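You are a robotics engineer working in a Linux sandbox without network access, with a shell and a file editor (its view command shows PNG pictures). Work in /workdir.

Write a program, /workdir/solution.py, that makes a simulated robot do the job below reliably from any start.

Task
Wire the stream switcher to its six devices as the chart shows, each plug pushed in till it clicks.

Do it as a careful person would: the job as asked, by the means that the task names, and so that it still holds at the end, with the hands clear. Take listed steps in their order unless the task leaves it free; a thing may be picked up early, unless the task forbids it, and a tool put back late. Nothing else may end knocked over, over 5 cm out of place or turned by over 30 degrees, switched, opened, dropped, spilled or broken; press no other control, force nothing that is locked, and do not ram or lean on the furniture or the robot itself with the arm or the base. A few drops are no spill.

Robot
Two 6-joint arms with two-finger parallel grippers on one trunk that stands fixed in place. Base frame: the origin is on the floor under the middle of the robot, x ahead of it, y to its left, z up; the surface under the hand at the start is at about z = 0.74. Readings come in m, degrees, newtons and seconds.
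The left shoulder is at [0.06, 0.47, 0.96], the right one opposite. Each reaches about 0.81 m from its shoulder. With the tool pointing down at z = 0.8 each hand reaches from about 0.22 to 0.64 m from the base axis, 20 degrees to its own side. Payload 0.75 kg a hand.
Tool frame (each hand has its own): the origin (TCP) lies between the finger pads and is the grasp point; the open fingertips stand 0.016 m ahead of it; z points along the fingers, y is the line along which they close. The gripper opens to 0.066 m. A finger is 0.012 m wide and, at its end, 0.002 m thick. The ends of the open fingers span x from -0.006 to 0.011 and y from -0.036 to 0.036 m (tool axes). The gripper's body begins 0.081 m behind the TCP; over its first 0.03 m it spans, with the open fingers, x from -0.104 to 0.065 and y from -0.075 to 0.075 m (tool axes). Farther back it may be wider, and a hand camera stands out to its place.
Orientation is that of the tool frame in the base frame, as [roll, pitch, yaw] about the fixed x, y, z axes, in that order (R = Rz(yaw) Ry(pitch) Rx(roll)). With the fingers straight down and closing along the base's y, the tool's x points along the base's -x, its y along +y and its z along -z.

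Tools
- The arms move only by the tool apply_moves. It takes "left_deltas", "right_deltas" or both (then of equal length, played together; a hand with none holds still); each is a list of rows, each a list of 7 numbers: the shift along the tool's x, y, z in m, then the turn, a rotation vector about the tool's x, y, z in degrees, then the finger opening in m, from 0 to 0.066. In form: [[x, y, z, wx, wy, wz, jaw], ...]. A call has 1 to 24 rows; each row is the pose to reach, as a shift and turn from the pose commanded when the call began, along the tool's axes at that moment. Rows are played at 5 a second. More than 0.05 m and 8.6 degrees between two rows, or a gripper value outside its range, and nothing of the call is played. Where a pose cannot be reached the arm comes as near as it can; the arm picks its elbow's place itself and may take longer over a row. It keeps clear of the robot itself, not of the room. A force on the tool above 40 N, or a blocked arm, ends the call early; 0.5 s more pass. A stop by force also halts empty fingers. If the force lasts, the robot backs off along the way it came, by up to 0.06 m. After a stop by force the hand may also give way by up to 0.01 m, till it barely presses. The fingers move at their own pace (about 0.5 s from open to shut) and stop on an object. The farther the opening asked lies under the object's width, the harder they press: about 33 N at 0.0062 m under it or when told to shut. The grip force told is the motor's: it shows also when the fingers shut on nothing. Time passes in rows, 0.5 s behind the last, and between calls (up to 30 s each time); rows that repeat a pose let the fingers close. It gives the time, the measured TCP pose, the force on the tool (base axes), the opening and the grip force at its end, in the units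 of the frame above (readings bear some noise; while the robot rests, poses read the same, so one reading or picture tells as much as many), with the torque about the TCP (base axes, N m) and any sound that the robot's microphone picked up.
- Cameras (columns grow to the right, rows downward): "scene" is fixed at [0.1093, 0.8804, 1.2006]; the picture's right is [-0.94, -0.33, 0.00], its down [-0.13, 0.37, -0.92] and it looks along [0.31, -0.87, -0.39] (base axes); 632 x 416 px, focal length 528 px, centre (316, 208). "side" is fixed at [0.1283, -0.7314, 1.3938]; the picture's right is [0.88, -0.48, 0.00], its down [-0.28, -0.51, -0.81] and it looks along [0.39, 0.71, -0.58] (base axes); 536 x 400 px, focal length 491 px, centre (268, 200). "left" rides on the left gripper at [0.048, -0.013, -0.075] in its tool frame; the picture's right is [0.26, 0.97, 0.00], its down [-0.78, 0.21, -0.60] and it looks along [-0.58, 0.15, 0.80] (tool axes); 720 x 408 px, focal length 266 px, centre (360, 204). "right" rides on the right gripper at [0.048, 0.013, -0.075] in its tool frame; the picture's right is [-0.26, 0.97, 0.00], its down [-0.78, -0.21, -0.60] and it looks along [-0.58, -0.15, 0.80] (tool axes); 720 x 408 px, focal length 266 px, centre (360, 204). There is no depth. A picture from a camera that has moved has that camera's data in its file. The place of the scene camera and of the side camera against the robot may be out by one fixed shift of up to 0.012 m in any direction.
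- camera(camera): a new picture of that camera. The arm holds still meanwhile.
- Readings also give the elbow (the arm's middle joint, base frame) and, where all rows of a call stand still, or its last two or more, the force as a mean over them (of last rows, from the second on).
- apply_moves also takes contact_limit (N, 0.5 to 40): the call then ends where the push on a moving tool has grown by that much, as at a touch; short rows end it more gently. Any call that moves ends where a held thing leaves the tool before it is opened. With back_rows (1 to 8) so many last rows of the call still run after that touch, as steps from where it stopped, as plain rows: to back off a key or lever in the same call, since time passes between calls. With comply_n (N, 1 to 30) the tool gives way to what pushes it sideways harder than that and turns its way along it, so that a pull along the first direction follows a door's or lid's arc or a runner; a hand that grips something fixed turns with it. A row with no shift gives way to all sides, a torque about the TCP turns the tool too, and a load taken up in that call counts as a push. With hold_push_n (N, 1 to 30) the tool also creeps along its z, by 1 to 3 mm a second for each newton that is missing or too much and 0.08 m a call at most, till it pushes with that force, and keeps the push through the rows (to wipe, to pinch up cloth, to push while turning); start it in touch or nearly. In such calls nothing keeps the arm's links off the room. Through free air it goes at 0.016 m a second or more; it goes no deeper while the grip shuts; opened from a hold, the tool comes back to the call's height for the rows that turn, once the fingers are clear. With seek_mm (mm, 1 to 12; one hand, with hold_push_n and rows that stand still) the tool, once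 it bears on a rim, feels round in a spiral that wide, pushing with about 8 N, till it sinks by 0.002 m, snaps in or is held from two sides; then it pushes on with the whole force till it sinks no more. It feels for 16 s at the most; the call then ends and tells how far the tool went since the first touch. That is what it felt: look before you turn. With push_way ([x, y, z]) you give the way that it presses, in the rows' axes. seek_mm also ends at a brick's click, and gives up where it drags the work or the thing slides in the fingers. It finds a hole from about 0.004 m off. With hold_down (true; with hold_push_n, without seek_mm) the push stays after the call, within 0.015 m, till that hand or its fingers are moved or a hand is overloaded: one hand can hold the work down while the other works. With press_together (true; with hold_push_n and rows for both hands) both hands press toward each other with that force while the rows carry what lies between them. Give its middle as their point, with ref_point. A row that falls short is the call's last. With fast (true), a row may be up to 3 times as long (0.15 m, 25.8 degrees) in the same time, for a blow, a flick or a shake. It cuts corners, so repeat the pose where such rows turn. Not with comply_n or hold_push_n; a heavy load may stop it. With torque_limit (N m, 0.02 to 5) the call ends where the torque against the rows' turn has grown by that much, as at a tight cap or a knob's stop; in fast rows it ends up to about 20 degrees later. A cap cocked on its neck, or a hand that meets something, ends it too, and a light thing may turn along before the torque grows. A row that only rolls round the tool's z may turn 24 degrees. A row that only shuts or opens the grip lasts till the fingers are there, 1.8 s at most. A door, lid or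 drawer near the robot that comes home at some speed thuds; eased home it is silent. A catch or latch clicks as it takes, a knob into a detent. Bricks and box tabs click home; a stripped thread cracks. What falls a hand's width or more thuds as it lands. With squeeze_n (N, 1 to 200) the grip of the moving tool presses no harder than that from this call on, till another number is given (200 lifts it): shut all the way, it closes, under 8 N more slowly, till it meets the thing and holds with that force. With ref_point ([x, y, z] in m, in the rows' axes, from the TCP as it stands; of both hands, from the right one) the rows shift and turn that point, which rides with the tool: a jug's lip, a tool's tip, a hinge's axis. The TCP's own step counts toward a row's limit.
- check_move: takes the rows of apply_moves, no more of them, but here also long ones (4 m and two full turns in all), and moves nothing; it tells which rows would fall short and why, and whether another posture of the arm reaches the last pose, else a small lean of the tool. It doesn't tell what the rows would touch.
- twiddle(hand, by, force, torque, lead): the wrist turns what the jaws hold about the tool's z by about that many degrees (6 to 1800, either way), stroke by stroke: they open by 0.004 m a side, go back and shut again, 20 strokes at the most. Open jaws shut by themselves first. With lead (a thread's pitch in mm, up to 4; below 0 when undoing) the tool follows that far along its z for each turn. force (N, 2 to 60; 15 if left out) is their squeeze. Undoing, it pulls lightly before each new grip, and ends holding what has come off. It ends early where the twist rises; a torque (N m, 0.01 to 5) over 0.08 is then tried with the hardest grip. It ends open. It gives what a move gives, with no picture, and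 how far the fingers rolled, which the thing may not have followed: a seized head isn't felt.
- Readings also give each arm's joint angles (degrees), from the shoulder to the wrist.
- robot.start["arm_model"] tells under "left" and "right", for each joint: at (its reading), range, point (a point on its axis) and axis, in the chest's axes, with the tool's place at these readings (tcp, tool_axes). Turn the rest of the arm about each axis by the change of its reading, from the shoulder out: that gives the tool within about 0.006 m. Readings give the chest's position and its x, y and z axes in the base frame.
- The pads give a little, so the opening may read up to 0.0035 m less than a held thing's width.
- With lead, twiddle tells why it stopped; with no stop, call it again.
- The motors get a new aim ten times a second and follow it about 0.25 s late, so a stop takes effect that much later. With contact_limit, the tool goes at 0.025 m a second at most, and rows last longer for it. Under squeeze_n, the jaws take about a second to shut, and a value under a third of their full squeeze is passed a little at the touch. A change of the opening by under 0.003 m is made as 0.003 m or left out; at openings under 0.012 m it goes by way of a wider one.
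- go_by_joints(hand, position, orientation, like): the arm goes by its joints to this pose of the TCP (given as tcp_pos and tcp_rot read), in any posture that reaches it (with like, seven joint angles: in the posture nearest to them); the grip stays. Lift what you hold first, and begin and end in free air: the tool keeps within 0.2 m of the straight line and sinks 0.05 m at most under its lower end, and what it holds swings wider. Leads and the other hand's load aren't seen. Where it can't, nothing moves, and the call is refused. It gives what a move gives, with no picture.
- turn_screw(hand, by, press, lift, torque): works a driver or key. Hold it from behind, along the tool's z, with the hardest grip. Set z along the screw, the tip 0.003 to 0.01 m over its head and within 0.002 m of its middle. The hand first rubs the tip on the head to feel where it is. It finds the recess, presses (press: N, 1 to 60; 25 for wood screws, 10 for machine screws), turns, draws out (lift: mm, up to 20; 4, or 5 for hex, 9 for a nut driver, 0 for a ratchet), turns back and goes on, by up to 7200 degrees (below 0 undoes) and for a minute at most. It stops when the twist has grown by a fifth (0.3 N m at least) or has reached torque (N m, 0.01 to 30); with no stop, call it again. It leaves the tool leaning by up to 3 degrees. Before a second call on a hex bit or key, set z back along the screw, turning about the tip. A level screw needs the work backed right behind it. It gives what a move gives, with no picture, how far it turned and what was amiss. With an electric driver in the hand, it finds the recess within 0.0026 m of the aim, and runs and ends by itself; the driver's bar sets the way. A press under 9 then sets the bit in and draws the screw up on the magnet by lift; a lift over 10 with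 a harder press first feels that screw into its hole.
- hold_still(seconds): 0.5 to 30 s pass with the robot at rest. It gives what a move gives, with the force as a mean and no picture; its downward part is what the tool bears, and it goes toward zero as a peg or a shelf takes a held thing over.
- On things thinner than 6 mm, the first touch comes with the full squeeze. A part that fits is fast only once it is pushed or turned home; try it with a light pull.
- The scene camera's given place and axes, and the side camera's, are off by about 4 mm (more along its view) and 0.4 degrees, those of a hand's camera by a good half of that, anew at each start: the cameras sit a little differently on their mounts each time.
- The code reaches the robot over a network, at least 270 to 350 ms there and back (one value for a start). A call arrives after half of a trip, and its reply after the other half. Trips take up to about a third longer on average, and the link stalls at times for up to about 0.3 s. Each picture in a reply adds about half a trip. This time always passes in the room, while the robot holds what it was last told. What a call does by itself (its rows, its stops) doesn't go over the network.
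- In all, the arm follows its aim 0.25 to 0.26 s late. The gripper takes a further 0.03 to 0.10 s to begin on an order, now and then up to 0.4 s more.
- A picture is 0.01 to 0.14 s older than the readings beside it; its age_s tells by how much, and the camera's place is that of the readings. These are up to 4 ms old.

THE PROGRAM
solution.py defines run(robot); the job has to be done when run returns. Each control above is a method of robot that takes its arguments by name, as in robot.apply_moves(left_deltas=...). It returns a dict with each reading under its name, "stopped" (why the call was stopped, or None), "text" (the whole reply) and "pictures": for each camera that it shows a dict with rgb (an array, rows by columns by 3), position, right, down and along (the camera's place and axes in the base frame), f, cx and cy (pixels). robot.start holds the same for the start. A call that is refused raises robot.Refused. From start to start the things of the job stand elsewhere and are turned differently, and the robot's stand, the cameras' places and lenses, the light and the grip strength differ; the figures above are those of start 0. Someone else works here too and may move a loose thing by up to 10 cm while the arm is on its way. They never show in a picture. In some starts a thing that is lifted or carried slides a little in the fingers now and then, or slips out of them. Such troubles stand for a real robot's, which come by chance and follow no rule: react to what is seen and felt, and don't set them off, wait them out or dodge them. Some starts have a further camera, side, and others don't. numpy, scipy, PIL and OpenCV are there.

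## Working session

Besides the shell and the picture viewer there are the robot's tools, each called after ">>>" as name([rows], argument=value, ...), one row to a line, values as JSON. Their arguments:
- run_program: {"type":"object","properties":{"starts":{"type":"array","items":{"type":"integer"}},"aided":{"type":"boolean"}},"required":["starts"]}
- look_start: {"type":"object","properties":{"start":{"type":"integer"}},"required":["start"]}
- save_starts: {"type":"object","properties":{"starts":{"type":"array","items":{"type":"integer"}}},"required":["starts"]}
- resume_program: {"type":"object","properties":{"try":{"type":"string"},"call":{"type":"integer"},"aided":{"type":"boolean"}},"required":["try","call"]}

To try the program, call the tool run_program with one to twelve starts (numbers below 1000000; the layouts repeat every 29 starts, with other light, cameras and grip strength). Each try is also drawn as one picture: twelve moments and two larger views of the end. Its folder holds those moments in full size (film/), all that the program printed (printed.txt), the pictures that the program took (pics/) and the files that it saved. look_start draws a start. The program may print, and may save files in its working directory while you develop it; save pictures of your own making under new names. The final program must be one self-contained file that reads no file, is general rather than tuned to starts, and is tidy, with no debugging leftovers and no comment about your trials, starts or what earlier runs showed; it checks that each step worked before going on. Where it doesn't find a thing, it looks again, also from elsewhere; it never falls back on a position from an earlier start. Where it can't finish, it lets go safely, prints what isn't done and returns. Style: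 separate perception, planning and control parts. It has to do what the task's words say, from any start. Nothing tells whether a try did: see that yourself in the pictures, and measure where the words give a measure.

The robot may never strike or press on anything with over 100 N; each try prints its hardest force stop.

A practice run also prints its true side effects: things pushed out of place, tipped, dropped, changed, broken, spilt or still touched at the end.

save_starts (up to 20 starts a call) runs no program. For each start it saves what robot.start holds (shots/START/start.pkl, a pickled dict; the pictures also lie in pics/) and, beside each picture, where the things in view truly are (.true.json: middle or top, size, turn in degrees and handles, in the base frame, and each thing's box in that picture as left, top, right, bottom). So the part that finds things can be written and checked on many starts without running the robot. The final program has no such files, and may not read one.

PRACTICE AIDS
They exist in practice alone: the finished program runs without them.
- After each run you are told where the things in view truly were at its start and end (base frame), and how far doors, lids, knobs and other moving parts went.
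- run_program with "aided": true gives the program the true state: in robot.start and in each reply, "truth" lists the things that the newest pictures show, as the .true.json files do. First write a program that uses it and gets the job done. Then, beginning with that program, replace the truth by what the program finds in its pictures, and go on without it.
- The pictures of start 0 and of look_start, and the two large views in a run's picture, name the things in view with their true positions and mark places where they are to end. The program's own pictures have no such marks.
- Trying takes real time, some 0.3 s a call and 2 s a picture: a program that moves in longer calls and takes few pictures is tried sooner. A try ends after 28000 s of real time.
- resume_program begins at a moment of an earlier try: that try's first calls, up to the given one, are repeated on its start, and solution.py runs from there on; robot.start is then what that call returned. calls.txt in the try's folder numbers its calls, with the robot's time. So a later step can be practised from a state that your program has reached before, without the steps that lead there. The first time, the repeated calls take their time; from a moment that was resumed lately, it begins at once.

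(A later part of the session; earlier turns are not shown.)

```bash
cd /workdir; cat src/p7*.py src/p8*.py
```

```text
# ---------------------------------------------------------------- control: one arm

OPEN = 0.066


class Setback(Exception):
    """A step did not work out; the job goes on from a new look."""


class Reversed(Setback):
    """A plug's cord is where its tip was thought to be."""


class Caught(Setback):
    """The hand or what it holds cannot move on freely."""


class Stopped(Caught):
    """The robot ended a move early."""


class Arm:
    """Moves one hand to true poses, making up for its readings' errors and its joints' friction."""

    # A joint sags by so much per metre of lever, and sticks till its aim leads it by so much more.
    SAG = np.array([0, 2.15, 2.15, 3, 3.3, 0]) * DEG
    FRICTION = np.array([0.26, 0.69, 0.5, 0.28, 0.18, 0.42]) * DEG
    STIFFNESS = np.array([72, 140, 220, 70, 45, 10])

    def __init__(self, rig, hand):
        self.rig, self.hand, self.survey = rig, hand, rig.survey
        self.chain = rig.survey.chains[hand]
        self.aim, self.jaw = self.read_pose, self.opening
        self.held = self.grasped = None

    @property
    def joints(self):
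        return self.chain.blend(np.radians(self.rig.reply[self.hand + "_joint angles"]), self.read_pose)

    @property
    def read_pose(self):
        return read_pose(self.rig.reply, self.hand)

    @property
    def opening(self):
        return self.rig.reply[self.hand + "_gripper_width"]

    @property
    def force(self):
        return np.array(self.rig.reply[self.hand + "_contact_force"])

    @property
    def pose(self):
        return self.survey.tool(self.hand, self.joints, self.read_pose)

    def joints_for(self, goal, near=None):
        return self.survey.joints_for(self.hand, goal, self.joints if near is None else near)[0]

    def sag(self, joints):
        return self.SAG * self.chain.jacobian(joints)[1][2]

    def relax(self):
        """Note that a stop has made the motors hold the arm where it is."""
        self.aim = self.chain.forward(self.joints + self.sag(self.joints))

    def play(self, aims):
        """Send poses to the motors, 24 at a time."""
        for first in range(0, len(aims), 24):
            steps = [untwist(inverse(self.aim) @ aim) for aim in aims[first:first + 24]]
            rows = [[*step[:3], *np.degrees(step[3:]), self.jaw] for step in steps]
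            reply = self.rig.call("apply_moves", **{self.hand + "_deltas": np.array(rows).tolist()})
            self.aim = aims[first:first + 24][-1]
            short = untwist(inverse(self.aim) @ self.read_pose)
            if reply["stopped"] or "out of reach" in reply["text"] and length(short[:3]) + 0.1 * length(short[3:]) > 0.03:
                self.relax()
                raise Stopped(reply["stopped"] or "out of reach")

    def aim_for(self, target, lead):
        aim = np.clip(target + self.sag(target) + lead, self.chain.low + 0.2 * DEG, self.chain.high - 0.2 * DEG)
        return self.chain.forward(aim)

    def led(self, target, way, lead):
        """The aim that brings the joints to a target when they come to it by a given way."""
        lead = np.where(way > 0.04 * DEG, np.maximum(lead, self.FRICTION), lead)
        lead = np.where(way < -0.04 * DEG, np.minimum(lead, -self.FRICTION), lead)
        return self.aim_for(target, lead)

    def pressing(self, goal, way, force=np.zeros(3), point=np.zeros(3)):
        """The aim at which the tool, come to a goal along a way, presses with a force at a point of its own."""
        target = self.joints_for(goal)
        turns = target - self.joints_for(frame(-0.01 * way) @ goal, target)
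        jacobian = self.chain.jacobian(target)[1]
        torques = jacobian.T @ np.r_[force, np.cross(goal[:3, :3] @ point, force)]
        return self.aim_for(target, self.FRICTION * np.tanh(turns / (0.15 * DEG)) + torques / self.STIFFNESS)

    def move(self, *goals, pace=0.03, jaw=None):
        """Go along straight lines through true poses."""
        self.jaw = self.jaw if jaw is None else jaw
        aims = [self.aim]
        for start, goal in zip([self.pose, *goals], goals):
            joints = self.joints_for(goal, self.chain.posture(goal))
            way = joints - self.joints_for(toward(goal, start, 0.01), joints)
            aims += between(aims[-1], self.led(joints, way, np.zeros(6)), pace)
        self.play(aims[1:])

    def settle(self, goal, along, tolerances, rounds=5):
        """Nudge the hand till its pinch is at its place for a goal, within tolerances along a frame's axes."""
        for done in range(rounds + 1):
            miss = (place(self.pose, PINCH) - place(goal, PINCH)) @ along[:3, :3]
            if abs(miss / tolerances).max() < 1 + 0.2 * done or done == rounds:
                return abs(miss / tolerances).max()
            joints, target = self.joints, self.joints_for(goal)
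            lead = self.chain.solve(self.aim, joints)[0] - joints - self.sag(target)
            lead = np.clip(lead, -2.5 * self.FRICTION, 2.5 * self.FRICTION)
            self.play(between(self.aim, self.led(target, target - joints, lead), 0.012))

    def grip(self, jaw):
        self.jaw = jaw
        self.play([self.aim])

    def anchor(self, goal):
        """Go to a true pose in free air by an absolute order, after which the aim is known for sure."""
        target = self.joints_for(goal, self.chain.posture(goal))
        aim, like = self.chain.forward(target), np.zeros(7)
        like[self.chain.moving] = np.degrees(target)
        angles = Rotation.from_matrix(aim[:3, :3]).as_euler("xyz", degrees=True)
        try:
            reply = self.rig.call("go_by_joints", hand=self.hand, position=aim[:3, 3].tolist(),
                                  orientation=angles.tolist(), like=like.tolist())
        except self.rig.robot.Refused:
            self.move(goal)
            return
        self.aim = aim
        if reply["stopped"]:
            self.relax()

    def rest(self):
        """Wait, and listen, till the arm has stopped swinging or creeping."""
        for _ in range(4):
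            before = self.read_pose
            self.rig.call("hold_still", seconds=0.5)
            if length((self.read_pose - before)[:3, 3]) < 0.3 * MM:
                return

    def still_picture(self):
        for _ in range(3):
            picture = self.rig.call("camera", camera=self.hand)["pictures"][self.hand]
            sight = Sight(self.hand, picture, self.joints, self.opening)
            if length((sight.read_pose - self.read_pose @ self.survey.mounts[self.hand])[:3, 3]) < 1.8 * MM:
                break
            self.rest()
        return sight

    def look(self, box=None, moves=((0, 0, 0),)):
        """Take a picture and learn from it about all boxes, or about one that may have made one of some moves."""
        sight, survey = self.still_picture(), self.survey
        survey.begin(sight)
        fingers = sight.hidden
        if self.held:
            self.held, slid = fit_held(sight, survey.mount(self.hand), self.grasped)
            self.grasped = self.held if slid else self.grasped
            pose = inverse(survey.mount(self.hand)) @ self.held.pose
            sight.hidden = fingers | sight.cover(plug_pieces(self.held.colour), pose, 4)
        sight.hidden = sight.hidden | sight.other_leads(None) | survey.filled_mask(sight)
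        if box:
            travel = np.abs(moves).max()
            share = survey.follow(sight, box, moves, (0.8 * MM + travel / 6, 0.5 * MM + travel / 6, 0.4 * DEG + 5 * travel))
            sight.fits = {box: share if share > 0.85 else survey.refind(sight, box, max(0.88, share + 0.1)) or share}
        else:
            sight.fits = survey.update(sight) if self.hand in survey.locked else {}
        sight.hidden = fingers
        return sight


class Rig:
    """The robot, its newest readings, what it has heard and what is known of the room."""

    def __init__(self, robot):
        self.robot, self.reply = robot, robot.start
        start = robot.start
        mounts = {hand: inverse(read_pose(start, hand)) @ Sight(hand, start["pictures"][hand], None, 0).read_pose
                  for hand in HANDS}
        self.survey = Survey({hand: Chain(start, hand) for hand in HANDS}, mounts)
        self.arms = {hand: Arm(self, hand) for hand in HANDS}
        self.heard = Counter()

    def call(self, control, **arguments):
        reply = getattr(self.robot, control)(**arguments)
        if "left_tcp_pos" in reply:
            self.reply = reply
        sounds = str(reply.get("heard"))
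        self.heard.update(click="snap" in sounds or "click" in sounds, pop="pop" in sounds)
        return reply


def read_pose(reply, hand):
    turn = Rotation.from_euler("xyz", reply[hand + "_tcp_rot"], degrees=True)
    return frame(reply[hand + "_tcp_pos"], turn.as_rotvec())


# ---------------------------------------------------------------- control: handling a plug

def sight_plug(arm, plug):
    """A closer look at a plug that lies before the fingers."""
    sight = arm.look()
    seen = fit_resting(sight, arm.survey.camera(sight), plug)
    if seen.share < 0.5 or seen.seen < 0.3 or plug.pose[:3, 0] @ seen.pose[:3, 0] < np.cos(28 * DEG):
        raise Setback("the plug is not where it was seen")
    if not plug.engaged and is_reversed(arm.survey, sight, seen):
        raise Reversed("the plug lies the other way round")
    if not plug.engaged and seen.share > 0.85 and middle_of(seen)[2] > SOCKET_HEIGHT - 2.5 * MM:
        raise Setback("the plug sticks in a socket")
    return seen


def sight_cord(arm, here, grip):
    """A closer look at a cord that lies before the fingers; the best place to pinch it."""
    plan = Plan(arm.survey, arm.look(), Plan.FLAT)
    others = np.max([plan.likeness(colour) for colour in CHART if colour != here.colour], 0)
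    places = cords_near(plan, here)
    places += [lying(here.colour, *seen.pose[:2, 3], heading_of(here.pose)) for seen in places]
    costs = [finger_room(others, others, seen, 0, CORD_WIDTH * MM)[0] + pick_cost(arm.survey, seen, grip) + 0.3 * rank
             for rank, seen in enumerate(places)]
    if not np.isfinite(costs).any():
        raise Setback("the cord is not where it was seen")
    return places[np.argmin(costs)]


def holds(arm, colour):
    return -3.5 * MM < arm.opening - body_width(colour) < 1.5 * MM


def check_grip(arm, colour):
    if not holds(arm, colour):
        raise Setback("the fingers do not hold the plug by its sides")


def close_in(arm, pose, hold, gap):
    """Bring the fingers round what lies at a pose, and shut them."""
    across = np.clip(gap - MM, MM, 2 * MM)
    arm.settle(hover_pose(pose @ hold, 0.016), pose, [4 * MM, across, 5 * MM])
    if arm.settle(pose @ hold, pose, [2.5 * MM, across, 1.2 * MM]) > 3:
        raise Setback("something is in the fingers' way")
    arm.grip(0.0)


def grasp(arm, step):
    """Take hold of a plug's body, looking twice on the way, and find how it sits in the fingers."""
    plug, width, hold = step.plug, body_width(step.plug.colour), grip_pose(step.plug.colour, step.grip)
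    taken_at = partial(taking_pose, arm.survey, step.grip)
    arm.move(raised(hover_pose(taken_at(plug) @ hold, 0.045), 0.015), jaw=width + 2 * max(step.gap, 7 * MM))
    plug = sight_plug(arm, plug)
    arm.move(hover_pose(taken_at(plug) @ hold, 0.02), pace=0.015, jaw=width + 2 * step.gap)
    plug = sight_plug(arm, plug)
    close_in(arm, taken_at(plug), hold, step.gap)
    check_grip(arm, plug.colour)
    sight = arm.look()
    held = fit_grasped(sight, arm.survey.mount(arm.hand), arm.survey.tool_in(sight), plug)
    if held.share < 0.4:
        raise Setback("the plug cannot be made out in the fingers")
    arm.held = arm.grasped = held


def drag(arm, step):
    """Pinch a cord, looking twice on the way, and draw it over the table."""
    here, hold = step.plug, raised(grip_pose(step.plug.colour, step.grip), -MM)
    for rise in (0.03, 0.01):
        arm.move(raised(hover_pose(here.pose @ hold, 0.028), rise), jaw=CORD_WIDTH * MM + 2 * max(step.gap, 4 * MM))
        here = sight_cord(arm, here, step.grip)
    close_in(arm, here.pose, hold, step.gap)
    if not 0.5 * MM < arm.opening < 9 * MM:
        raise Setback("the fingers do not hold the cord")
    arm.move(*[raised(end.pose @ hold, 5 * MM) for end in (here, step.spot)], pace=0.012)


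def lift(arm, pull):
    """Draw the held plug back from under the cords, raise it a little and see that none has come along."""
    low, back = raised(arm.pose, 3 * MM), -flattened(shifted(arm.held, arm.pose)).pose[:3, 0]
    for distance in (pull, 0.025, 0.025):
        drawn = within_reach(arm.survey, arm.hand, low, frame(distance * back) @ low, -2 * DEG)
        arm.move(low, drawn, raised(drawn, 0.022), pace=0.012)
        check_grip(arm, arm.held.colour)
        if not lies_over(arm.look(), arm.survey.mount(arm.hand), arm.held):
            return
        low = drawn
    raise Caught("another lead is caught between the fingers")


def carry(arm, goal):
    """Bring the held plug over a pose, at carrying height and well in front of the boxes."""
    start, held = arm.pose @ arm.held.pose, arm.held
    front = arm.survey.fronts(np.linspace(start[1, 3], goal[1, 3], 20)).min() - tip_length(held.colour) - 0.025
    up, over = (level((min(pose[0, 3], front), pose[1, 3], CARRY_HEIGHT), heading_of(pose)) for pose in (start, goal))
    arm.move(*[pose @ inverse(held.pose) for pose in (up, over)], pace=0.02)
    check_grip(arm, held.colour)


def lower(arm, spot):
    goal = spot.pose @ inverse(arm.held.pose)
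    arm.move(raised(goal, 0.012), pace=0.015)
    arm.settle(raised(goal, MM), spot.pose, [5 * MM, 5 * MM, 1.5 * MM], 2)


def lay_down(arm, spot):
    carry(arm, spot.pose)
    arm.look()
    lower(arm, spot)


def let_go(arm):
    """Open the fingers a little, draw them back along their length and rise clear of everything."""
    arm.held = None
    for _ in range(3):
        with suppress(Stopped):
            if arm.jaw == 0 or arm.opening < arm.jaw - 3 * MM:
                arm.grip(min(OPEN, max(arm.opening, 0.012) + 0.012))
            if arm.pose[2, 3] < TABLE + 0.13:
                arm.play(between(arm.aim, hover_pose(arm.aim, 0.04), 0.012))
                arm.jaw = OPEN
                back = np.clip(arm.pose[0, 3] - arm.survey.part("switcher")[0] + 0.1, 0, 0.04)
                arm.play(between(arm.aim, frame((-back, 0, TABLE + 0.15 - arm.pose[2, 3])) @ arm.aim, 0.03))
            return


class Plugging:
    """Guides the held plug into a socket and pushes it home. Offsets are those of its tip in the socket's frame."""

    SIDEWAYS = np.array([0, 1, 1, 0.6, 0.6, 0.6])
    ALONG = np.eye(6)[0]
    # Sideways places and heights that are tried in turn; the tip's height is the less sure.
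    TRIES = MM * np.array([(0, 0), (0, 0.5), (0, -1), (0, 1.5), (0.8, 0), (-0.8, 0), (0, -2), (0, 2.5)])
    RUB_FORCE, RUB_RADIUS, ROCK_ANGLE = 4, 2 * MM, 3 * DEG

    def __init__(self, arm, box):
        self.arm, self.box, self.colour = arm, box, arm.held.colour
        self.bias = np.zeros(6)
        self.unseen, self.deepest = np.zeros(2), 0
        self.clicks = arm.rig.heard["click"]

    @property
    def socket(self):
        return self.arm.survey.socket(self.box, self.colour)

    @property
    def offset(self):
        return untwist(inverse(self.socket) @ self.arm.pose @ tip_of(self.arm.held))

    @property
    def depth(self):
        """How far the tip is surely inside; the box may have gone along with its unseen travel."""
        return self.offset[0] - self.unseen[0]

    @property
    def clicked(self):
        return self.arm.rig.heard["click"] > self.clicks

    def tool_for(self, offset):
        return self.socket @ twist(offset) @ inverse(tip_of(self.arm.held))

    def aim(self, offset, force=0.0, way=(1, 0, 0)):
        axes = self.socket[:3, :3]
        return self.arm.pressing(self.tool_for(offset + self.bias), axes @ way, force * axes[:, 0],
                                 self.arm.held.pose[:3, 3])

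    def watch(self, drawn=0.0):
        """Look at the plug and at the box, which may have been pushed on or drawn back; tells whether both were seen."""
        arm = self.arm
        if self.offset[0] > 2 * MM:
            arm.rest()  # a click during a picture would go unheard
        check_grip(arm, self.colour)
        arm.grasped = arm.grasped._replace(engaged=self.offset[0] > -MM)
        ahead, aside = self.unseen
        alongs = np.r_[np.linspace(0, ahead, 1 + int(ahead / (3 * MM) + 0.7)), -np.arange(3 * MM, drawn, 3 * MM)]
        moves = [np.r_[self.socket[:2, :2] @ move, 0]
                 for move in product(alongs, (0, aside) if abs(aside) > 2 * MM else (0,))]
        seen = arm.look(self.box, moves).fits[self.box] > 0
        if seen:
            self.unseen, self.deepest = np.zeros(2), max(self.deepest, self.offset[0])
        return seen and arm.held.share > 0.3

    def stand_off(self):
        """Hold the plug back, up and aside, where the camera sees the socket well."""
        arm = self.arm
        for aside in (12, -12):
            arm.move(self.tool_for(MM * np.array([-25, SIDE[arm.hand] * aside, 18, 0, 0, 0])), pace=0.02)
            if self.watch():
                break
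        else:
            raise Setback("the plug or its socket cannot be made out")
        home = self.tool_for(tip_length(self.colour) * self.ALONG)
        if (reach_margin(arm.survey, arm.hand, home) < -2 * DEG
                or not is_clear(arm.survey, frame((-2 * MM, 0, 5 * MM)) @ home)):
            raise Setback("the plug cannot be pushed home with this grip")

    def line_up(self, wanted):
        """Come straight at the socket and stop just before it, till the tip is where it is wanted."""
        arm = self.arm
        for done, gain in enumerate((0.8, 0.6, 0.5, 0.4, 0.4, 0.4, 0.4)):
            back = self.aim(wanted - 12 * MM * self.ALONG, way=(-1, 0, 0))
            near = self.aim(wanted - 3.5 * MM * self.ALONG)
            arm.play(between(arm.aim, back, 0.008) + between(back, near, 0.004) + [near])
            self.bias -= gain * (self.offset - wanted) * self.SIDEWAYS
            if done == 0:
                self.watch()
            miss = self.offset - wanted
            if length(miss[1:3]) < (0.9 + 0.2 * done) * MM and length(miss[3:]) < (1.2 + 0.2 * done) * DEG:
                return
        if length(miss[1:3]) > 3.5 * MM:
            raise Setback("something holds the plug off its socket")

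    def press(self, aims):
        """Play some aims that push the plug; returns how far it went."""
        arm = self.arm
        before, reading = self.offset, length(arm.force)
        try:
            arm.play(aims + aims[-1:] * 2)
        finally:
            gone = (self.offset - before)[:2]
            self.unseen += max(gone[0], 0), gone[1]
        if reading > 25 and length(arm.force) < 0.3 * reading and not self.clicked:
            arm.relax()
            raise Stopped("the robot has let off the push")
        check_grip(arm, self.colour)
        return gone[0]

    def thrust(self, offset, force, pace=0.006):
        return self.press(between(self.arm.aim, self.aim(offset, force), pace))

    def rub(self, offset):
        """Rub the tip round on the plate with a light push, so that it can drop into the socket."""
        aims = []
        for share in np.linspace(0, 1, 21):
            radius, angle = self.RUB_RADIUS * np.sin(np.pi * share) ** 0.7, 5 * np.pi * share
            outward, onward = (np.array([0, np.cos(turn), np.sin(turn)]) for turn in (angle, angle + np.pi / 2))
            aims.append(self.aim(offset + radius * np.r_[outward, 0, 0, 0], self.RUB_FORCE, onward + [0.2, 0, 0]))
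        return self.press(aims + [self.aim(offset, self.RUB_FORCE)])

    def rock(self, offset, force):
        """Rock the plug round its tip under a push, which frees it where it has wedged."""
        shares = np.linspace(0, 1, 17)
        tilts = np.c_[np.cos(4 * np.pi * shares), np.sin(4 * np.pi * shares)] * np.sin(np.pi * shares)[:, None]
        return self.press([self.aim(offset + np.r_[0, 0, 0, 0, self.ROCK_ANGLE * tilt], force) for tilt in tilts])

    def enter(self, wanted):
        """Bring the tip to the socket with a gentle push; tells whether it went in."""
        force, ahead, rubs, steer = 0, 2 * MM, 2, np.zeros(2)
        for step in range(22):
            offset = np.r_[ahead, wanted[1:3] + steer, 0, 0, 0]
            if force == self.RUB_FORCE and rubs and self.depth < 1.5 * MM:
                gone, rubs = self.rub(offset), rubs - 1
            else:
                gone = self.thrust(offset, force, 0.006 if step else 0.0015)
                force += 2 * (gone < 0.8 * MM)
            if not self.clicked and self.unseen[0] > (1 if force < 9 else 0.3) * MM:
                self.watch()
            if self.clicked or self.depth > 3 * MM:
                return True
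            ahead = self.offset[0] + (2 if gone > MM and force < 5 else 1) * MM
            astray = (self.offset - wanted)[1:3]
            if self.depth < 1.5 * MM:
                steer = np.clip(steer - astray * max(0, 1 - 1.2 * MM / length(astray)), -3 * MM, 3 * MM)
                if length(astray) > 2.5 * MM and force > self.RUB_FORCE:
                    break
            if force > (18 if self.depth > 1.2 * MM else 11):
                break
        self.ease()
        return self.unseen[0] > 1.5 * MM and self.watch() and self.depth > 3 * MM

    def drive(self, most):
        """Push a plug whose tip is inside ever harder, till it clicks or will not go on; long tips wedge sooner."""
        force, strained, gone = 0, 0, 2 * MM
        wanted, wedging = np.clip(self.offset[1:3], -1.8 * MM, 1.8 * MM), 10 if tip_length(self.colour) > 0.02 else 18
        for _ in range(60):
            if self.clicked or strained > 4 or force > most:
                break
            offset = np.r_[self.offset[0] + (2 if gone > MM and force < 5 else 1) * MM, wanted, 0, 0, 0]
            gone = (self.rock if gone < 0.8 * MM and force >= wedging else self.thrust)(offset, force)
            if not self.clicked and self.unseen[0] > 6 * MM:
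                self.watch()
            if gone < 0.8 * MM and length(self.arm.force) > 33:
                strained += 1
            elif gone < 0.8 * MM:
                force += 2

    def push_home(self, most):
        """Drive the plug in, and begin afresh after a stop for as long as that brings it on."""
        for _ in range(3):
            before = self.offset[0]
            with suppress(Stopped):
                self.drive(most)
            self.ease()
            if self.clicked or not self.watch() or self.offset[0] < before + 2 * MM:
                return

    def ease(self):
        """Take the push off without drawing the plug back; a plug that has clicked tells where its box is."""
        arm, survey, before = self.arm, self.arm.survey, self.offset
        if length(arm.force) > 8:
            axis = self.socket[:3, 0]
            with suppress(Stopped):
                arm.play(between(arm.aim, arm.pressing(arm.pose, axis * 0.01, axis), 0.02))
        self.unseen[0] += max(self.offset[0] - before[0], 0)
        if self.clicked:
            shift = self.offset[:2] - [tip_length(self.colour), 0]
            moved = self.socket[:2, :2] @ (shift * (abs(shift) > 2.5 * MM))
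            survey.estimate = survey.loosened(self.box, (2 * MM, 1.5 * MM, 2 * DEG), survey.part(self.box) + [*moved, 0])

    def learn_from_touch(self):
        """A tip that meets the plate early or late is farther from the camera or nearer to it than it seems."""
        arm, late = self.arm, self.depth - np.clip(self.depth, -0.5 * MM, 1.8 * MM)
        if -4 * MM < late < MM and self.unseen[0] < MM:
            view = middle_of(arm.held) - arm.survey.mount(arm.hand)[:3, 3]
            arm.held = arm.grasped = shifted(arm.grasped, frame(-late * view / length(view)))

    def withdraw(self):
        """Draw the tip back from the socket; tells whether it came out rather than taking the box along."""
        before = self.offset
        back = self.aim(before * [0, 1, 1, 0, 0, 0] - 12 * MM * self.ALONG, way=(-1, 0, 0))
        self.arm.play(between(self.arm.aim, back, 0.005))
        self.watch((before - self.offset + 2 * MM)[0] * (before[0] > 2.5 * MM))
        return self.offset[0] < 0

    def run(self):
        """Returns once the plug is in its socket, clicked or not; a deep one is not pulled, lest the box come along."""
        carry(self.arm, self.socket @ frame((-tip_length(self.colour) - 0.025, 0, 0)))
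        self.arm.look()
        clearly_seen = None
        for across in self.TRIES:
            if clearly_seen is None or self.unseen.any() or length(self.socket[:2, 3] - clearly_seen) > 2.5 * MM:
                self.stand_off()
                clearly_seen = self.socket[:2, 3]
            wanted = np.r_[0, across, 0, 0, 0]
            self.line_up(wanted)
            with suppress(Stopped):
                if self.enter(wanted):
                    self.push_home(36)
                else:
                    self.learn_from_touch()
            self.ease()
            if self.clicked or max(self.deepest, self.offset[0]) > 0.55 * tip_length(self.colour) or not self.withdraw():
                return
        raise Setback("the plug does not go in")

    def finish(self, most):
        """Push on a plug that is in its socket already."""
        self.watch()
        self.push_home(most)
```

```bash
cd /workdir; cat src/p9*.py
```

```text
# ---------------------------------------------------------------- the job

class Scout:
    """Moves the hands' cameras about to find the boxes and the plugs, with one arm out at a time."""

    # Views of the row of boxes: how far beside the switcher, height over the table, lean and heading (degrees).
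    ROW_VIEWS = ((0.08, 0.16, 20, 0), (0.20, 0.16, 20, 0), (0.33, 0.16, 12, 0), (0.21, 0.12, 30, -15),
                 (0.10, 0.11, 38, 10))
    MORE_ROW_VIEWS = ((0.44, 0.15, 8, 0), (0.26, 0.13, 20, 0), (0.38, 0.13, 10, -10), (0.02, 0.13, 35, 0))

    def __init__(self, rig, table):
        self.rig, self.survey, self.table = rig, rig.survey, table
        self.busy = None

    def park(self, hand):
        self.rig.arms[hand].anchor(tool_at(0.30, SIDE[hand] * 0.33, TABLE + 0.24))

    def arm(self, hand):
        """One arm to work with; the other gets out of its way."""
        if self.busy not in (None, hand):
            self.park(self.busy)
        self.busy = hand
        return self.rig.arms[hand]

    def over(self, x, y, hand=None, height=0.17):
        """An arm brought to where its camera looks down on a place."""
        arm = self.arm(hand or (self.busy if abs(y) < 0.03 else "left" if y > 0 else "right"))
        arm.anchor(view_over(self.survey, arm.hand, x, y, height))
        return arm

    def view_table(self, x, y, hand=None, height=0.17):
        self.table.update(self.over(x, y, hand, height).look())

    def view_row(self, hand, views):
        """Look for the boxes; returns how many of the views bore out the arm's fix."""
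        arm, survey, side, agreed = self.arm(hand), self.survey, SIDE[hand], 0
        for aside, height, lean, heading in views:
            x, y, _ = survey.part("switcher") if survey.known else (0.52, 0.02, 0)
            pose = view_pose(survey, hand, min(0.46, x - 0.07), y + side * aside, height, lean * DEG, side * heading * DEG)
            with suppress(Stopped):
                arm.move(pose, jaw=0.0)
            arm.rest()
            sight = arm.look()
            fits = max(sight.fits.values(), default=0) > 0.85
            if fits or hand not in survey.locked and survey.lock(sight):
                survey.discover(sight, [box for box in BOXES if box not in survey.known])
            agreed += fits
        with suppress(Stopped):
            arm.move(raised(arm.pose, 0.04), jaw=OPEN)
        return agreed

    def take_bearings(self, hand):
        """Fix an arm on the row of boxes; a fix that the other views do not bear out is taken back."""
        survey = self.survey
        before = survey.estimate, survey.known, survey.locked
        for views in (self.ROW_VIEWS, self.ROW_VIEWS[::-1] + self.MORE_ROW_VIEWS, self.MORE_ROW_VIEWS[::-1] * 2):
            survey.estimate, survey.known, survey.locked = deepcopy(before)
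            if self.view_row(hand, views) >= 2:
                return True
        return False

    def look_round(self):
        """Find the boxes and the plugs; tells whether both arms have their bearings."""
        survey = self.survey
        for hand, arm in self.rig.arms.items():
            self.park(hand)
            survey.fit_fingers(arm.look())
        for hand in HANDS:
            if not self.take_bearings(hand):
                return False
            x, y, _ = survey.part("switcher")
            for aside in np.arange(0.06, SIDE[hand] * y + 0.46, 0.15):
                self.view_table(x - 0.09, SIDE[hand] * aside, hand)
        for hand, shift in product(reversed(HANDS), (0, 0.03)):
            if len(survey.known) < len(BOXES):
                self.view_row(hand, np.add(self.MORE_ROW_VIEWS, (shift, shift / 2, 0, 0)))
        return True

    def find_hooks(self):
        """The pairs of leads, lying side by side, whose loops are hooked into one another."""
        table, hooks = self.table, []
        leads = sorted((colour for colour in CHART if table.loose[colour]), key=table.middle)
        for pair in zip(leads, leads[1:]):
            inner = min(product(*(table.loose[colour] for colour in pair)),
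                        key=lambda plugs: abs(middle_of(plugs[0])[1] - middle_of(plugs[1])[1]))
            x, y, _ = np.mean([place(flattened(plug).pose, (-0.15, 0, 0)) for plug in inner], 0)
            hooks.append(hook_in(Plan(self.survey, self.over(x, y).look(), Plan.FLAT), pair))
        return [hook for hook in hooks if hook]

    def search(self, colour, attempt, most=None):
        """Look for a lead's missing plugs, beginning where one was last seen; tells whether all are found."""
        (x, y, _), near = self.survey.part("switcher"), self.table.last_seen[colour]
        views = [(x - distance, y + aside + 0.04 * (attempt % 3))
                 for distance, aside in product((0.07, 0.18), np.arange(-0.48, 0.45, 0.12))]
        for view in sorted([near, *views], key=lambda view: length(view - near))[:most]:
            self.view_table(*view, None, (0.17, 0.13)[attempt % 2])
            if not self.table.misses(colour):
                return True
        return False

    def view_socket(self, box, colour):
        """The plug in a socket, or None; and whether the socket is seen to be open."""
        survey = self.survey
        arm = self.over(*survey.socket(box, colour)[:2, 3])
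        for lean, aside, height in ((20, 0, 0.115), (12, 0.025, 0.115), (28, -0.025, 0.115), (5, 0, 0.15)):
            x, y = survey.socket(box, colour)[:2, 3]
            arm.move(view_over(survey, arm.hand, x - 0.02, y + aside, height, lean * DEG))
            sight = arm.look()
            seat = seat_of(survey, sight, box, colour) if sight.fits.get(box, 0) > 0.6 else (None, False)
            if not any(seat) and (refind_by_plug(survey, sight, box, colour) or survey.refind(sight, box, 0.88)):
                seat = seat_of(survey, sight, box, colour)
            if any(seat):
                break
        return seat


class Job:
    """Plugs in one lead after another, then looks at every socket."""

    # After so many setbacks a lead waits for the others; after three times as many it is given up.
    PATIENCE = 7
    TIME_LIMIT = 2400

    def __init__(self, robot):
        self.rig = Rig(robot)
        self.survey, self.table = self.rig.survey, Table(self.rig.survey)
        self.scout = Scout(self.rig, self.table)
        # Sockets whose plug has clicked; may have been pulled since; is to be looked at now; is to be looked at last.
        self.home, self.tugged, self.doubtful, self.unchecked = set(), set(), set(), set()
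        self.setbacks, self.presses, self.cleared, self.sought = Counter(), Counter(), Counter(), Counter()
        self.history = {colour: [] for colour in CHART}
        self.begun = None

    def arm_for(self, step):
        """The arm for a step, which leaves nothing on the table or in the sockets sure."""
        self.table.doubt_all()
        self.unchecked = set(self.survey.filled)
        if step.grip.hand != self.scout.busy:
            self.scout.over(*middle_of(step.plug)[:2], step.grip.hand)
        return self.scout.arm(step.grip.hand)

    def perform(self, step):
        arm, colour, outcome = self.arm_for(step), step.plug.colour, "missed"
        try:
            if step.grip in CORD_GRIPS:
                outcome = "dragged"
                drag(arm, step)
                return
            grasp(arm, step)
            lift(arm, step.pull)
            self.table.forget(step.plug)
            outcome = "failed"
            if step.spot:
                lay_down(arm, step.spot)
                self.table.loose[colour].append(step.spot)
                outcome = "laid"
            else:
                plugging = Plugging(arm, step.box)
                plugging.run()
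                self.note_plugged((step.box, colour), plugging.clicked)
                outcome = "plugged"
        except Reversed:
            self.table.turn_round(step.plug)
        except Setback as setback:
            self.recover(arm, step, isinstance(setback, Caught))
        finally:
            self.history[colour].append((step.grip, outcome))
            self.setbacks[colour] += {"plugged": 0, "laid": 0.25, "dragged": 0.5}.get(outcome, 1)
            let_go(arm)

    def note_plugged(self, socket, clicked):
        self.survey.filled.add(socket)
        self.unchecked.add(socket)
        (self.home if clicked else self.doubtful).add(socket)

    def recover(self, arm, step, snagged):
        """Lay down a plug that is still held: on a free spot near by or, if it is caught, where it is."""
        if arm.held is None:
            return
        plug = shifted(arm.held, arm.pose)
        spot, (x, y, _) = flattened(plug), middle_of(plug)
        self.table.forget(step.plug)
        if not holds(arm, plug.colour):
            if step.box and length(tip_of(plug)[:3, 3] - self.survey.socket(step.box, plug.colour)[:3, 3]) < 0.035:
                self.note_plugged((step.box, plug.colour), False)
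                self.table.last_seen[plug.colour] = np.array([x, y])
                return
        else:
            with suppress(Setback):
                if not snagged:
                    spots = free_spots(self.table, plug, (y - 0.048, y + 0.048), (0.04, 0.06, 0.08))
                    _, spot = min(spots, key=lambda entry: entry[0] + min(pick_cost(self.survey, entry[1], step.grip), 20))
                    carry(arm, spot.pose)
                elif tip_of(plug)[0, 3] > self.survey.fronts(y) - 0.015:
                    spot = shifted(spot, frame((self.survey.fronts(y) - 0.025 - tip_of(plug)[0, 3], 0, 0)))
                lower(arm, spot)
        self.table.loose[plug.colour].append(spot)

    def check(self, socket):
        """Look at a plug that should be home; push it on if it is not, and note it if it is out."""
        box, colour = socket
        plug, is_open = self.scout.view_socket(box, colour)
        trusted = socket in self.home - self.tugged
        self.tugged.discard(socket)
        if plug is None:
            if is_open or not trusted:
                self.survey.filled.discard(socket)
                self.home.discard(socket)
                self.table.last_seen[colour] = self.survey.socket(box, colour)[:2, 3] - [0.04, 0]
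                self.setbacks[colour] += 1
            return
        gap = -place(inverse(self.survey.socket(box, colour)), plug.pose[:3, 3])[0]
        if gap > (1.8 + 0.2 * self.presses[socket]) * MM:
            self.home.discard(socket)
        elif self.presses[socket]:
            self.home.add(socket)
        if socket not in self.home and self.presses[socket] < 4:
            self.presses[socket] += 1
            self.doubtful.add(socket)
            self.press_home(plug, box, 14 if trusted else 24)

    def press_home(self, plug, box, force):
        pushes = plugging_costs(self.survey, box, plug.colour)
        if not pushes:
            return
        step = Step(plug, min(pushes, key=pushes.get), 5 * MM, 0, box, None)
        arm = self.arm_for(step)
        try:
            grasp(arm, step)
            plugging = Plugging(arm, box)
            plugging.finish(force)
            if plugging.clicked:
                self.home.add((box, plug.colour))
        finally:
            let_go(arm)

    def uncover(self, colour):
        """Draw a plug that is nowhere to be seen from under what covers it, by the cord from its lead's other end."""
        table = self.table
        for socket in [socket for socket in self.survey.filled if socket[1] == colour]:
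            plug, cord = far_end(trace_cord(table, Plug(colour, self.survey.socket(*socket), engaged=True)))
            step = Handling(table, plug, self.history[colour]).drag(cord)
            if step:
                table.last_seen[colour] = middle_of(step.spot)[:2]
                self.perform(step)
        table.doubt_all()

    def find(self, colour):
        """Search for a lead's plugs if one is missing; tells whether all are known."""
        found = not self.table.misses(colour) or self.scout.search(colour, int(self.setbacks[colour]))
        self.setbacks[colour] += 1.5 * (not found)
        return found

    def refresh(self, plugs):
        """Look again at the nearest of some plugs that may have moved; tells whether there was any."""
        stale = [plug for plug in plugs if not self.table.is_fresh(plug)]
        if stale:
            plug = min(stale, key=lambda plug: abs(middle_of(plug)[1] - self.rig.arms[self.scout.busy].pose[1, 3]))
            self.scout.view_table(*middle_of(plug)[:2])
            if not self.table.is_fresh(plug):
                self.table.forget(plug)
        return bool(stale)

    def unhook(self, upper, lower):
        """Part two hooked leads: the upper one's inner plug hops over the lower one's, and then that one over it."""
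        table, hopped = self.table, False
        way = np.sign(table.middle(lower) - table.middle(upper))
        for _ in range(24):
            if not (self.find(upper) and self.find(lower)):
                return
            row = sorted(table.loose[upper] + table.loose[lower], key=lambda plug: way * middle_of(plug)[1])
            if self.refresh(row):
                continue
            mixed = row[1].colour == lower
            if (row[0].colour, row[3].colour) != (upper, lower) or hopped and not mixed:
                return
            hopped, step = mixed, hop(table, row, way)
            if not step:
                return
            self.perform(step)

    def work_on(self, colour, later):
        """One step for a lead: find its plugs, clear the way of its cord, or bring a plug on."""
        table = self.table
        if not self.find(colour) and not table.loose[colour]:
            return self.uncover(colour)
        for lead in later:
            if table.misses(lead) and self.sought[colour, lead] < 3:
                self.sought[colour, lead] += 1 if self.scout.search(lead, 1, 4) else 3
                return
        paths = [cord_path(self.survey, lead) for lead in (colour, *later)]
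        moves = [move for lead in later for move in clearings(table, paths[0], lead)
                 if self.cleared[colour, lead] < 4]
        near = [plug for lead in later for plug in table.loose[lead] if is_endangered(paths[0], plug, 0.02)]
        if self.refresh(table.loose[colour] + near + [move[0] for move in moves]):
            return
        for plug, stretch in moves:
            self.cleared[colour, plug.colour] += 1
            step = Handling(table, plug).aside(stretch, paths[:1 + later.index(plug.colour)])
            if step:
                return self.perform(step)
        for plug, box in moves_of(table, colour):
            step = Handling(table, plug, self.history[colour]).to_socket(box)
            if step:
                self.begun = colour
                return self.perform(step)
        self.setbacks[colour] += 2
        table.doubt_all()

    def advance(self):
        """Do the next thing that is due; tells whether there was any."""
        if self.rig.heard.pop("pop", 0):
            self.doubtful |= self.survey.filled
            self.tugged |= self.survey.filled
        rounds = {colour: self.setbacks[colour] // self.PATIENCE for colour, lead in CHART.items()
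                  if self.table.wanted(colour) and lead.device in self.survey.known}
        colours = [colour for colour in rounds if rounds[colour] == min(*rounds.values(), 2)]
        due = self.doubtful or not colours and self.unchecked
        with suppress(Setback):
            if due:
                here = self.rig.arms[self.scout.busy].pose[1, 3]
                socket = min(due, key=lambda socket: abs(self.survey.socket(*socket)[1, 3] - here))
                self.doubtful.discard(socket)
                self.unchecked.discard(socket)
                self.check(socket)
            elif colours:
                first, *later = sorted(lead_order(self.table, colours), key=lambda colour: colour != self.begun)
                self.work_on(first, later + [colour for colour in rounds if colour not in colours])
            else:
                return False
        return True

    def run(self):
        try:
            if self.scout.look_round():
                with suppress(Setback):
                    for hook in self.scout.find_hooks():
                        self.unhook(*hook)
                while self.rig.reply["time"] < self.TIME_LIMIT and self.advance():
                    pass
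        finally:
            for hand, arm in self.rig.arms.items():
                let_go(arm)
                with suppress(Setback):
                    self.scout.park(hand)
            for box, colour in SOCKETS:
                if (box, colour) not in self.home:
                    print(f"Not done: the {colour} lead is not clicked into the {box}.")


def run(robot):
    Job(robot).run()
```

```bash
cd /workdir; awk 'length>120 {print FILENAME":"FNR": "$0}' src/p*.py; cat src/p*.py > /tmp/all.py; python3 - <<'E'
import ast,re,collections
s=open('/tmp/all.py').read()
t=ast.parse(s)
names=set()
for n in ast.walk(t):
    if isinstance(n,(ast.FunctionDef,ast.ClassDef)): names.add(n.name)
    if isinstance(n,ast.alias): names.add(n.asname or n.name)
    if isinstance(n,ast.Name) and isinstance(n.ctx,ast.Store): names.add(n.id)
    if isinstance(n,ast.Attribute) and isinstance(n.ctx,ast.Store): names.add(n.attr)
for n in sorted(names):
    if len(re.findall(r'\b'+n+r'\b',s))<2: print('unused',n)
E
cat dev/ed.py
```

```text
src/p4_survey.py:206:             if abs(np.log(area / socket_area(colour))) < 0.6 and all(length(other - (x, y)) > 0.012 for other in others):
src/p5_plugs.py:203:         sight.hidden = fingers | sight.other_leads(None) | sight.cover(plug_pieces(colour), inverse(camera) @ plug.pose, 4)
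src/p5_plugs.py:373:             pieces.append(place(self.survey.socket(box, colour), np.vstack([outline, section((12, 0), -BODY - 3 * BOOT)])))
src/p6_planning.py:201:     """The order of some leads in which the fewest plugs have to go aside or get behind cords, least of all taut ones."""
src/p6_planning.py:237:                              + sum(0.9 for old in failed if old.back == grip.back and abs(old.lean - grip.lean) < 4 * DEG)
src/p6_planning.py:277:         """The step that turns a plug toward the boxes by a pinch just behind it, for which the hand may face either way."""
src/p6_planning.py:341:         return all(pick_cost(self.survey, lying(spot.colour, x, y - 0.015 * side, heading_of(spot.pose) + by), grip) < 1.5
src/p7_arm.py:76:             if reply["stopped"] or "out of reach" in reply["text"] and length(short[:3]) + 0.1 * length(short[3:]) > 0.03:
src/p7_arm.py:169:             share = survey.follow(sight, box, moves, (0.8 * MM + travel / 6, 0.5 * MM + travel / 6, 0.4 * DEG + 5 * travel))
src/p8_plugging.py:168:         """Look at the plug and at the box, which may have been pushed on or drawn back; tells whether both were seen."""
src/p8_plugging.py:308:             survey.estimate = survey.loosened(self.box, (2 * MM, 1.5 * MM, 2 * DEG), survey.part(self.box) + [*moved, 0])
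src/p8_plugging.py:342:             if self.clicked or max(self.deepest, self.offset[0]) > 0.55 * tip_length(self.colour) or not self.withdraw():
src/p9_job.py:41:             pose = view_pose(survey, hand, min(0.46, x - 0.07), y + side * aside, height, lean * DEG, side * heading * DEG)
src/p9_job.py:194:                     _, spot = min(spots, key=lambda entry: entry[0] + min(pick_cost(self.survey, entry[1], step.grip), 20))
def edit(p, pairs):
    p='/workdir/src/'+p if '/' not in p else p
    s=open(p).read()
    for a,b in pairs:
        assert s.count(a)==1,(p,s.count(a),a[:60])
        s=s.replace(a,b)
    open(p,'w').write(s)
def span(p,a,b,new):
    p='/workdir/src/'+p if '/' not in p else p
    s=open(p).read(); i=s.index(a); j=s.index(b,i) if b else len(s); open(p,'w').write(s[:i]+new+s[j:])
```

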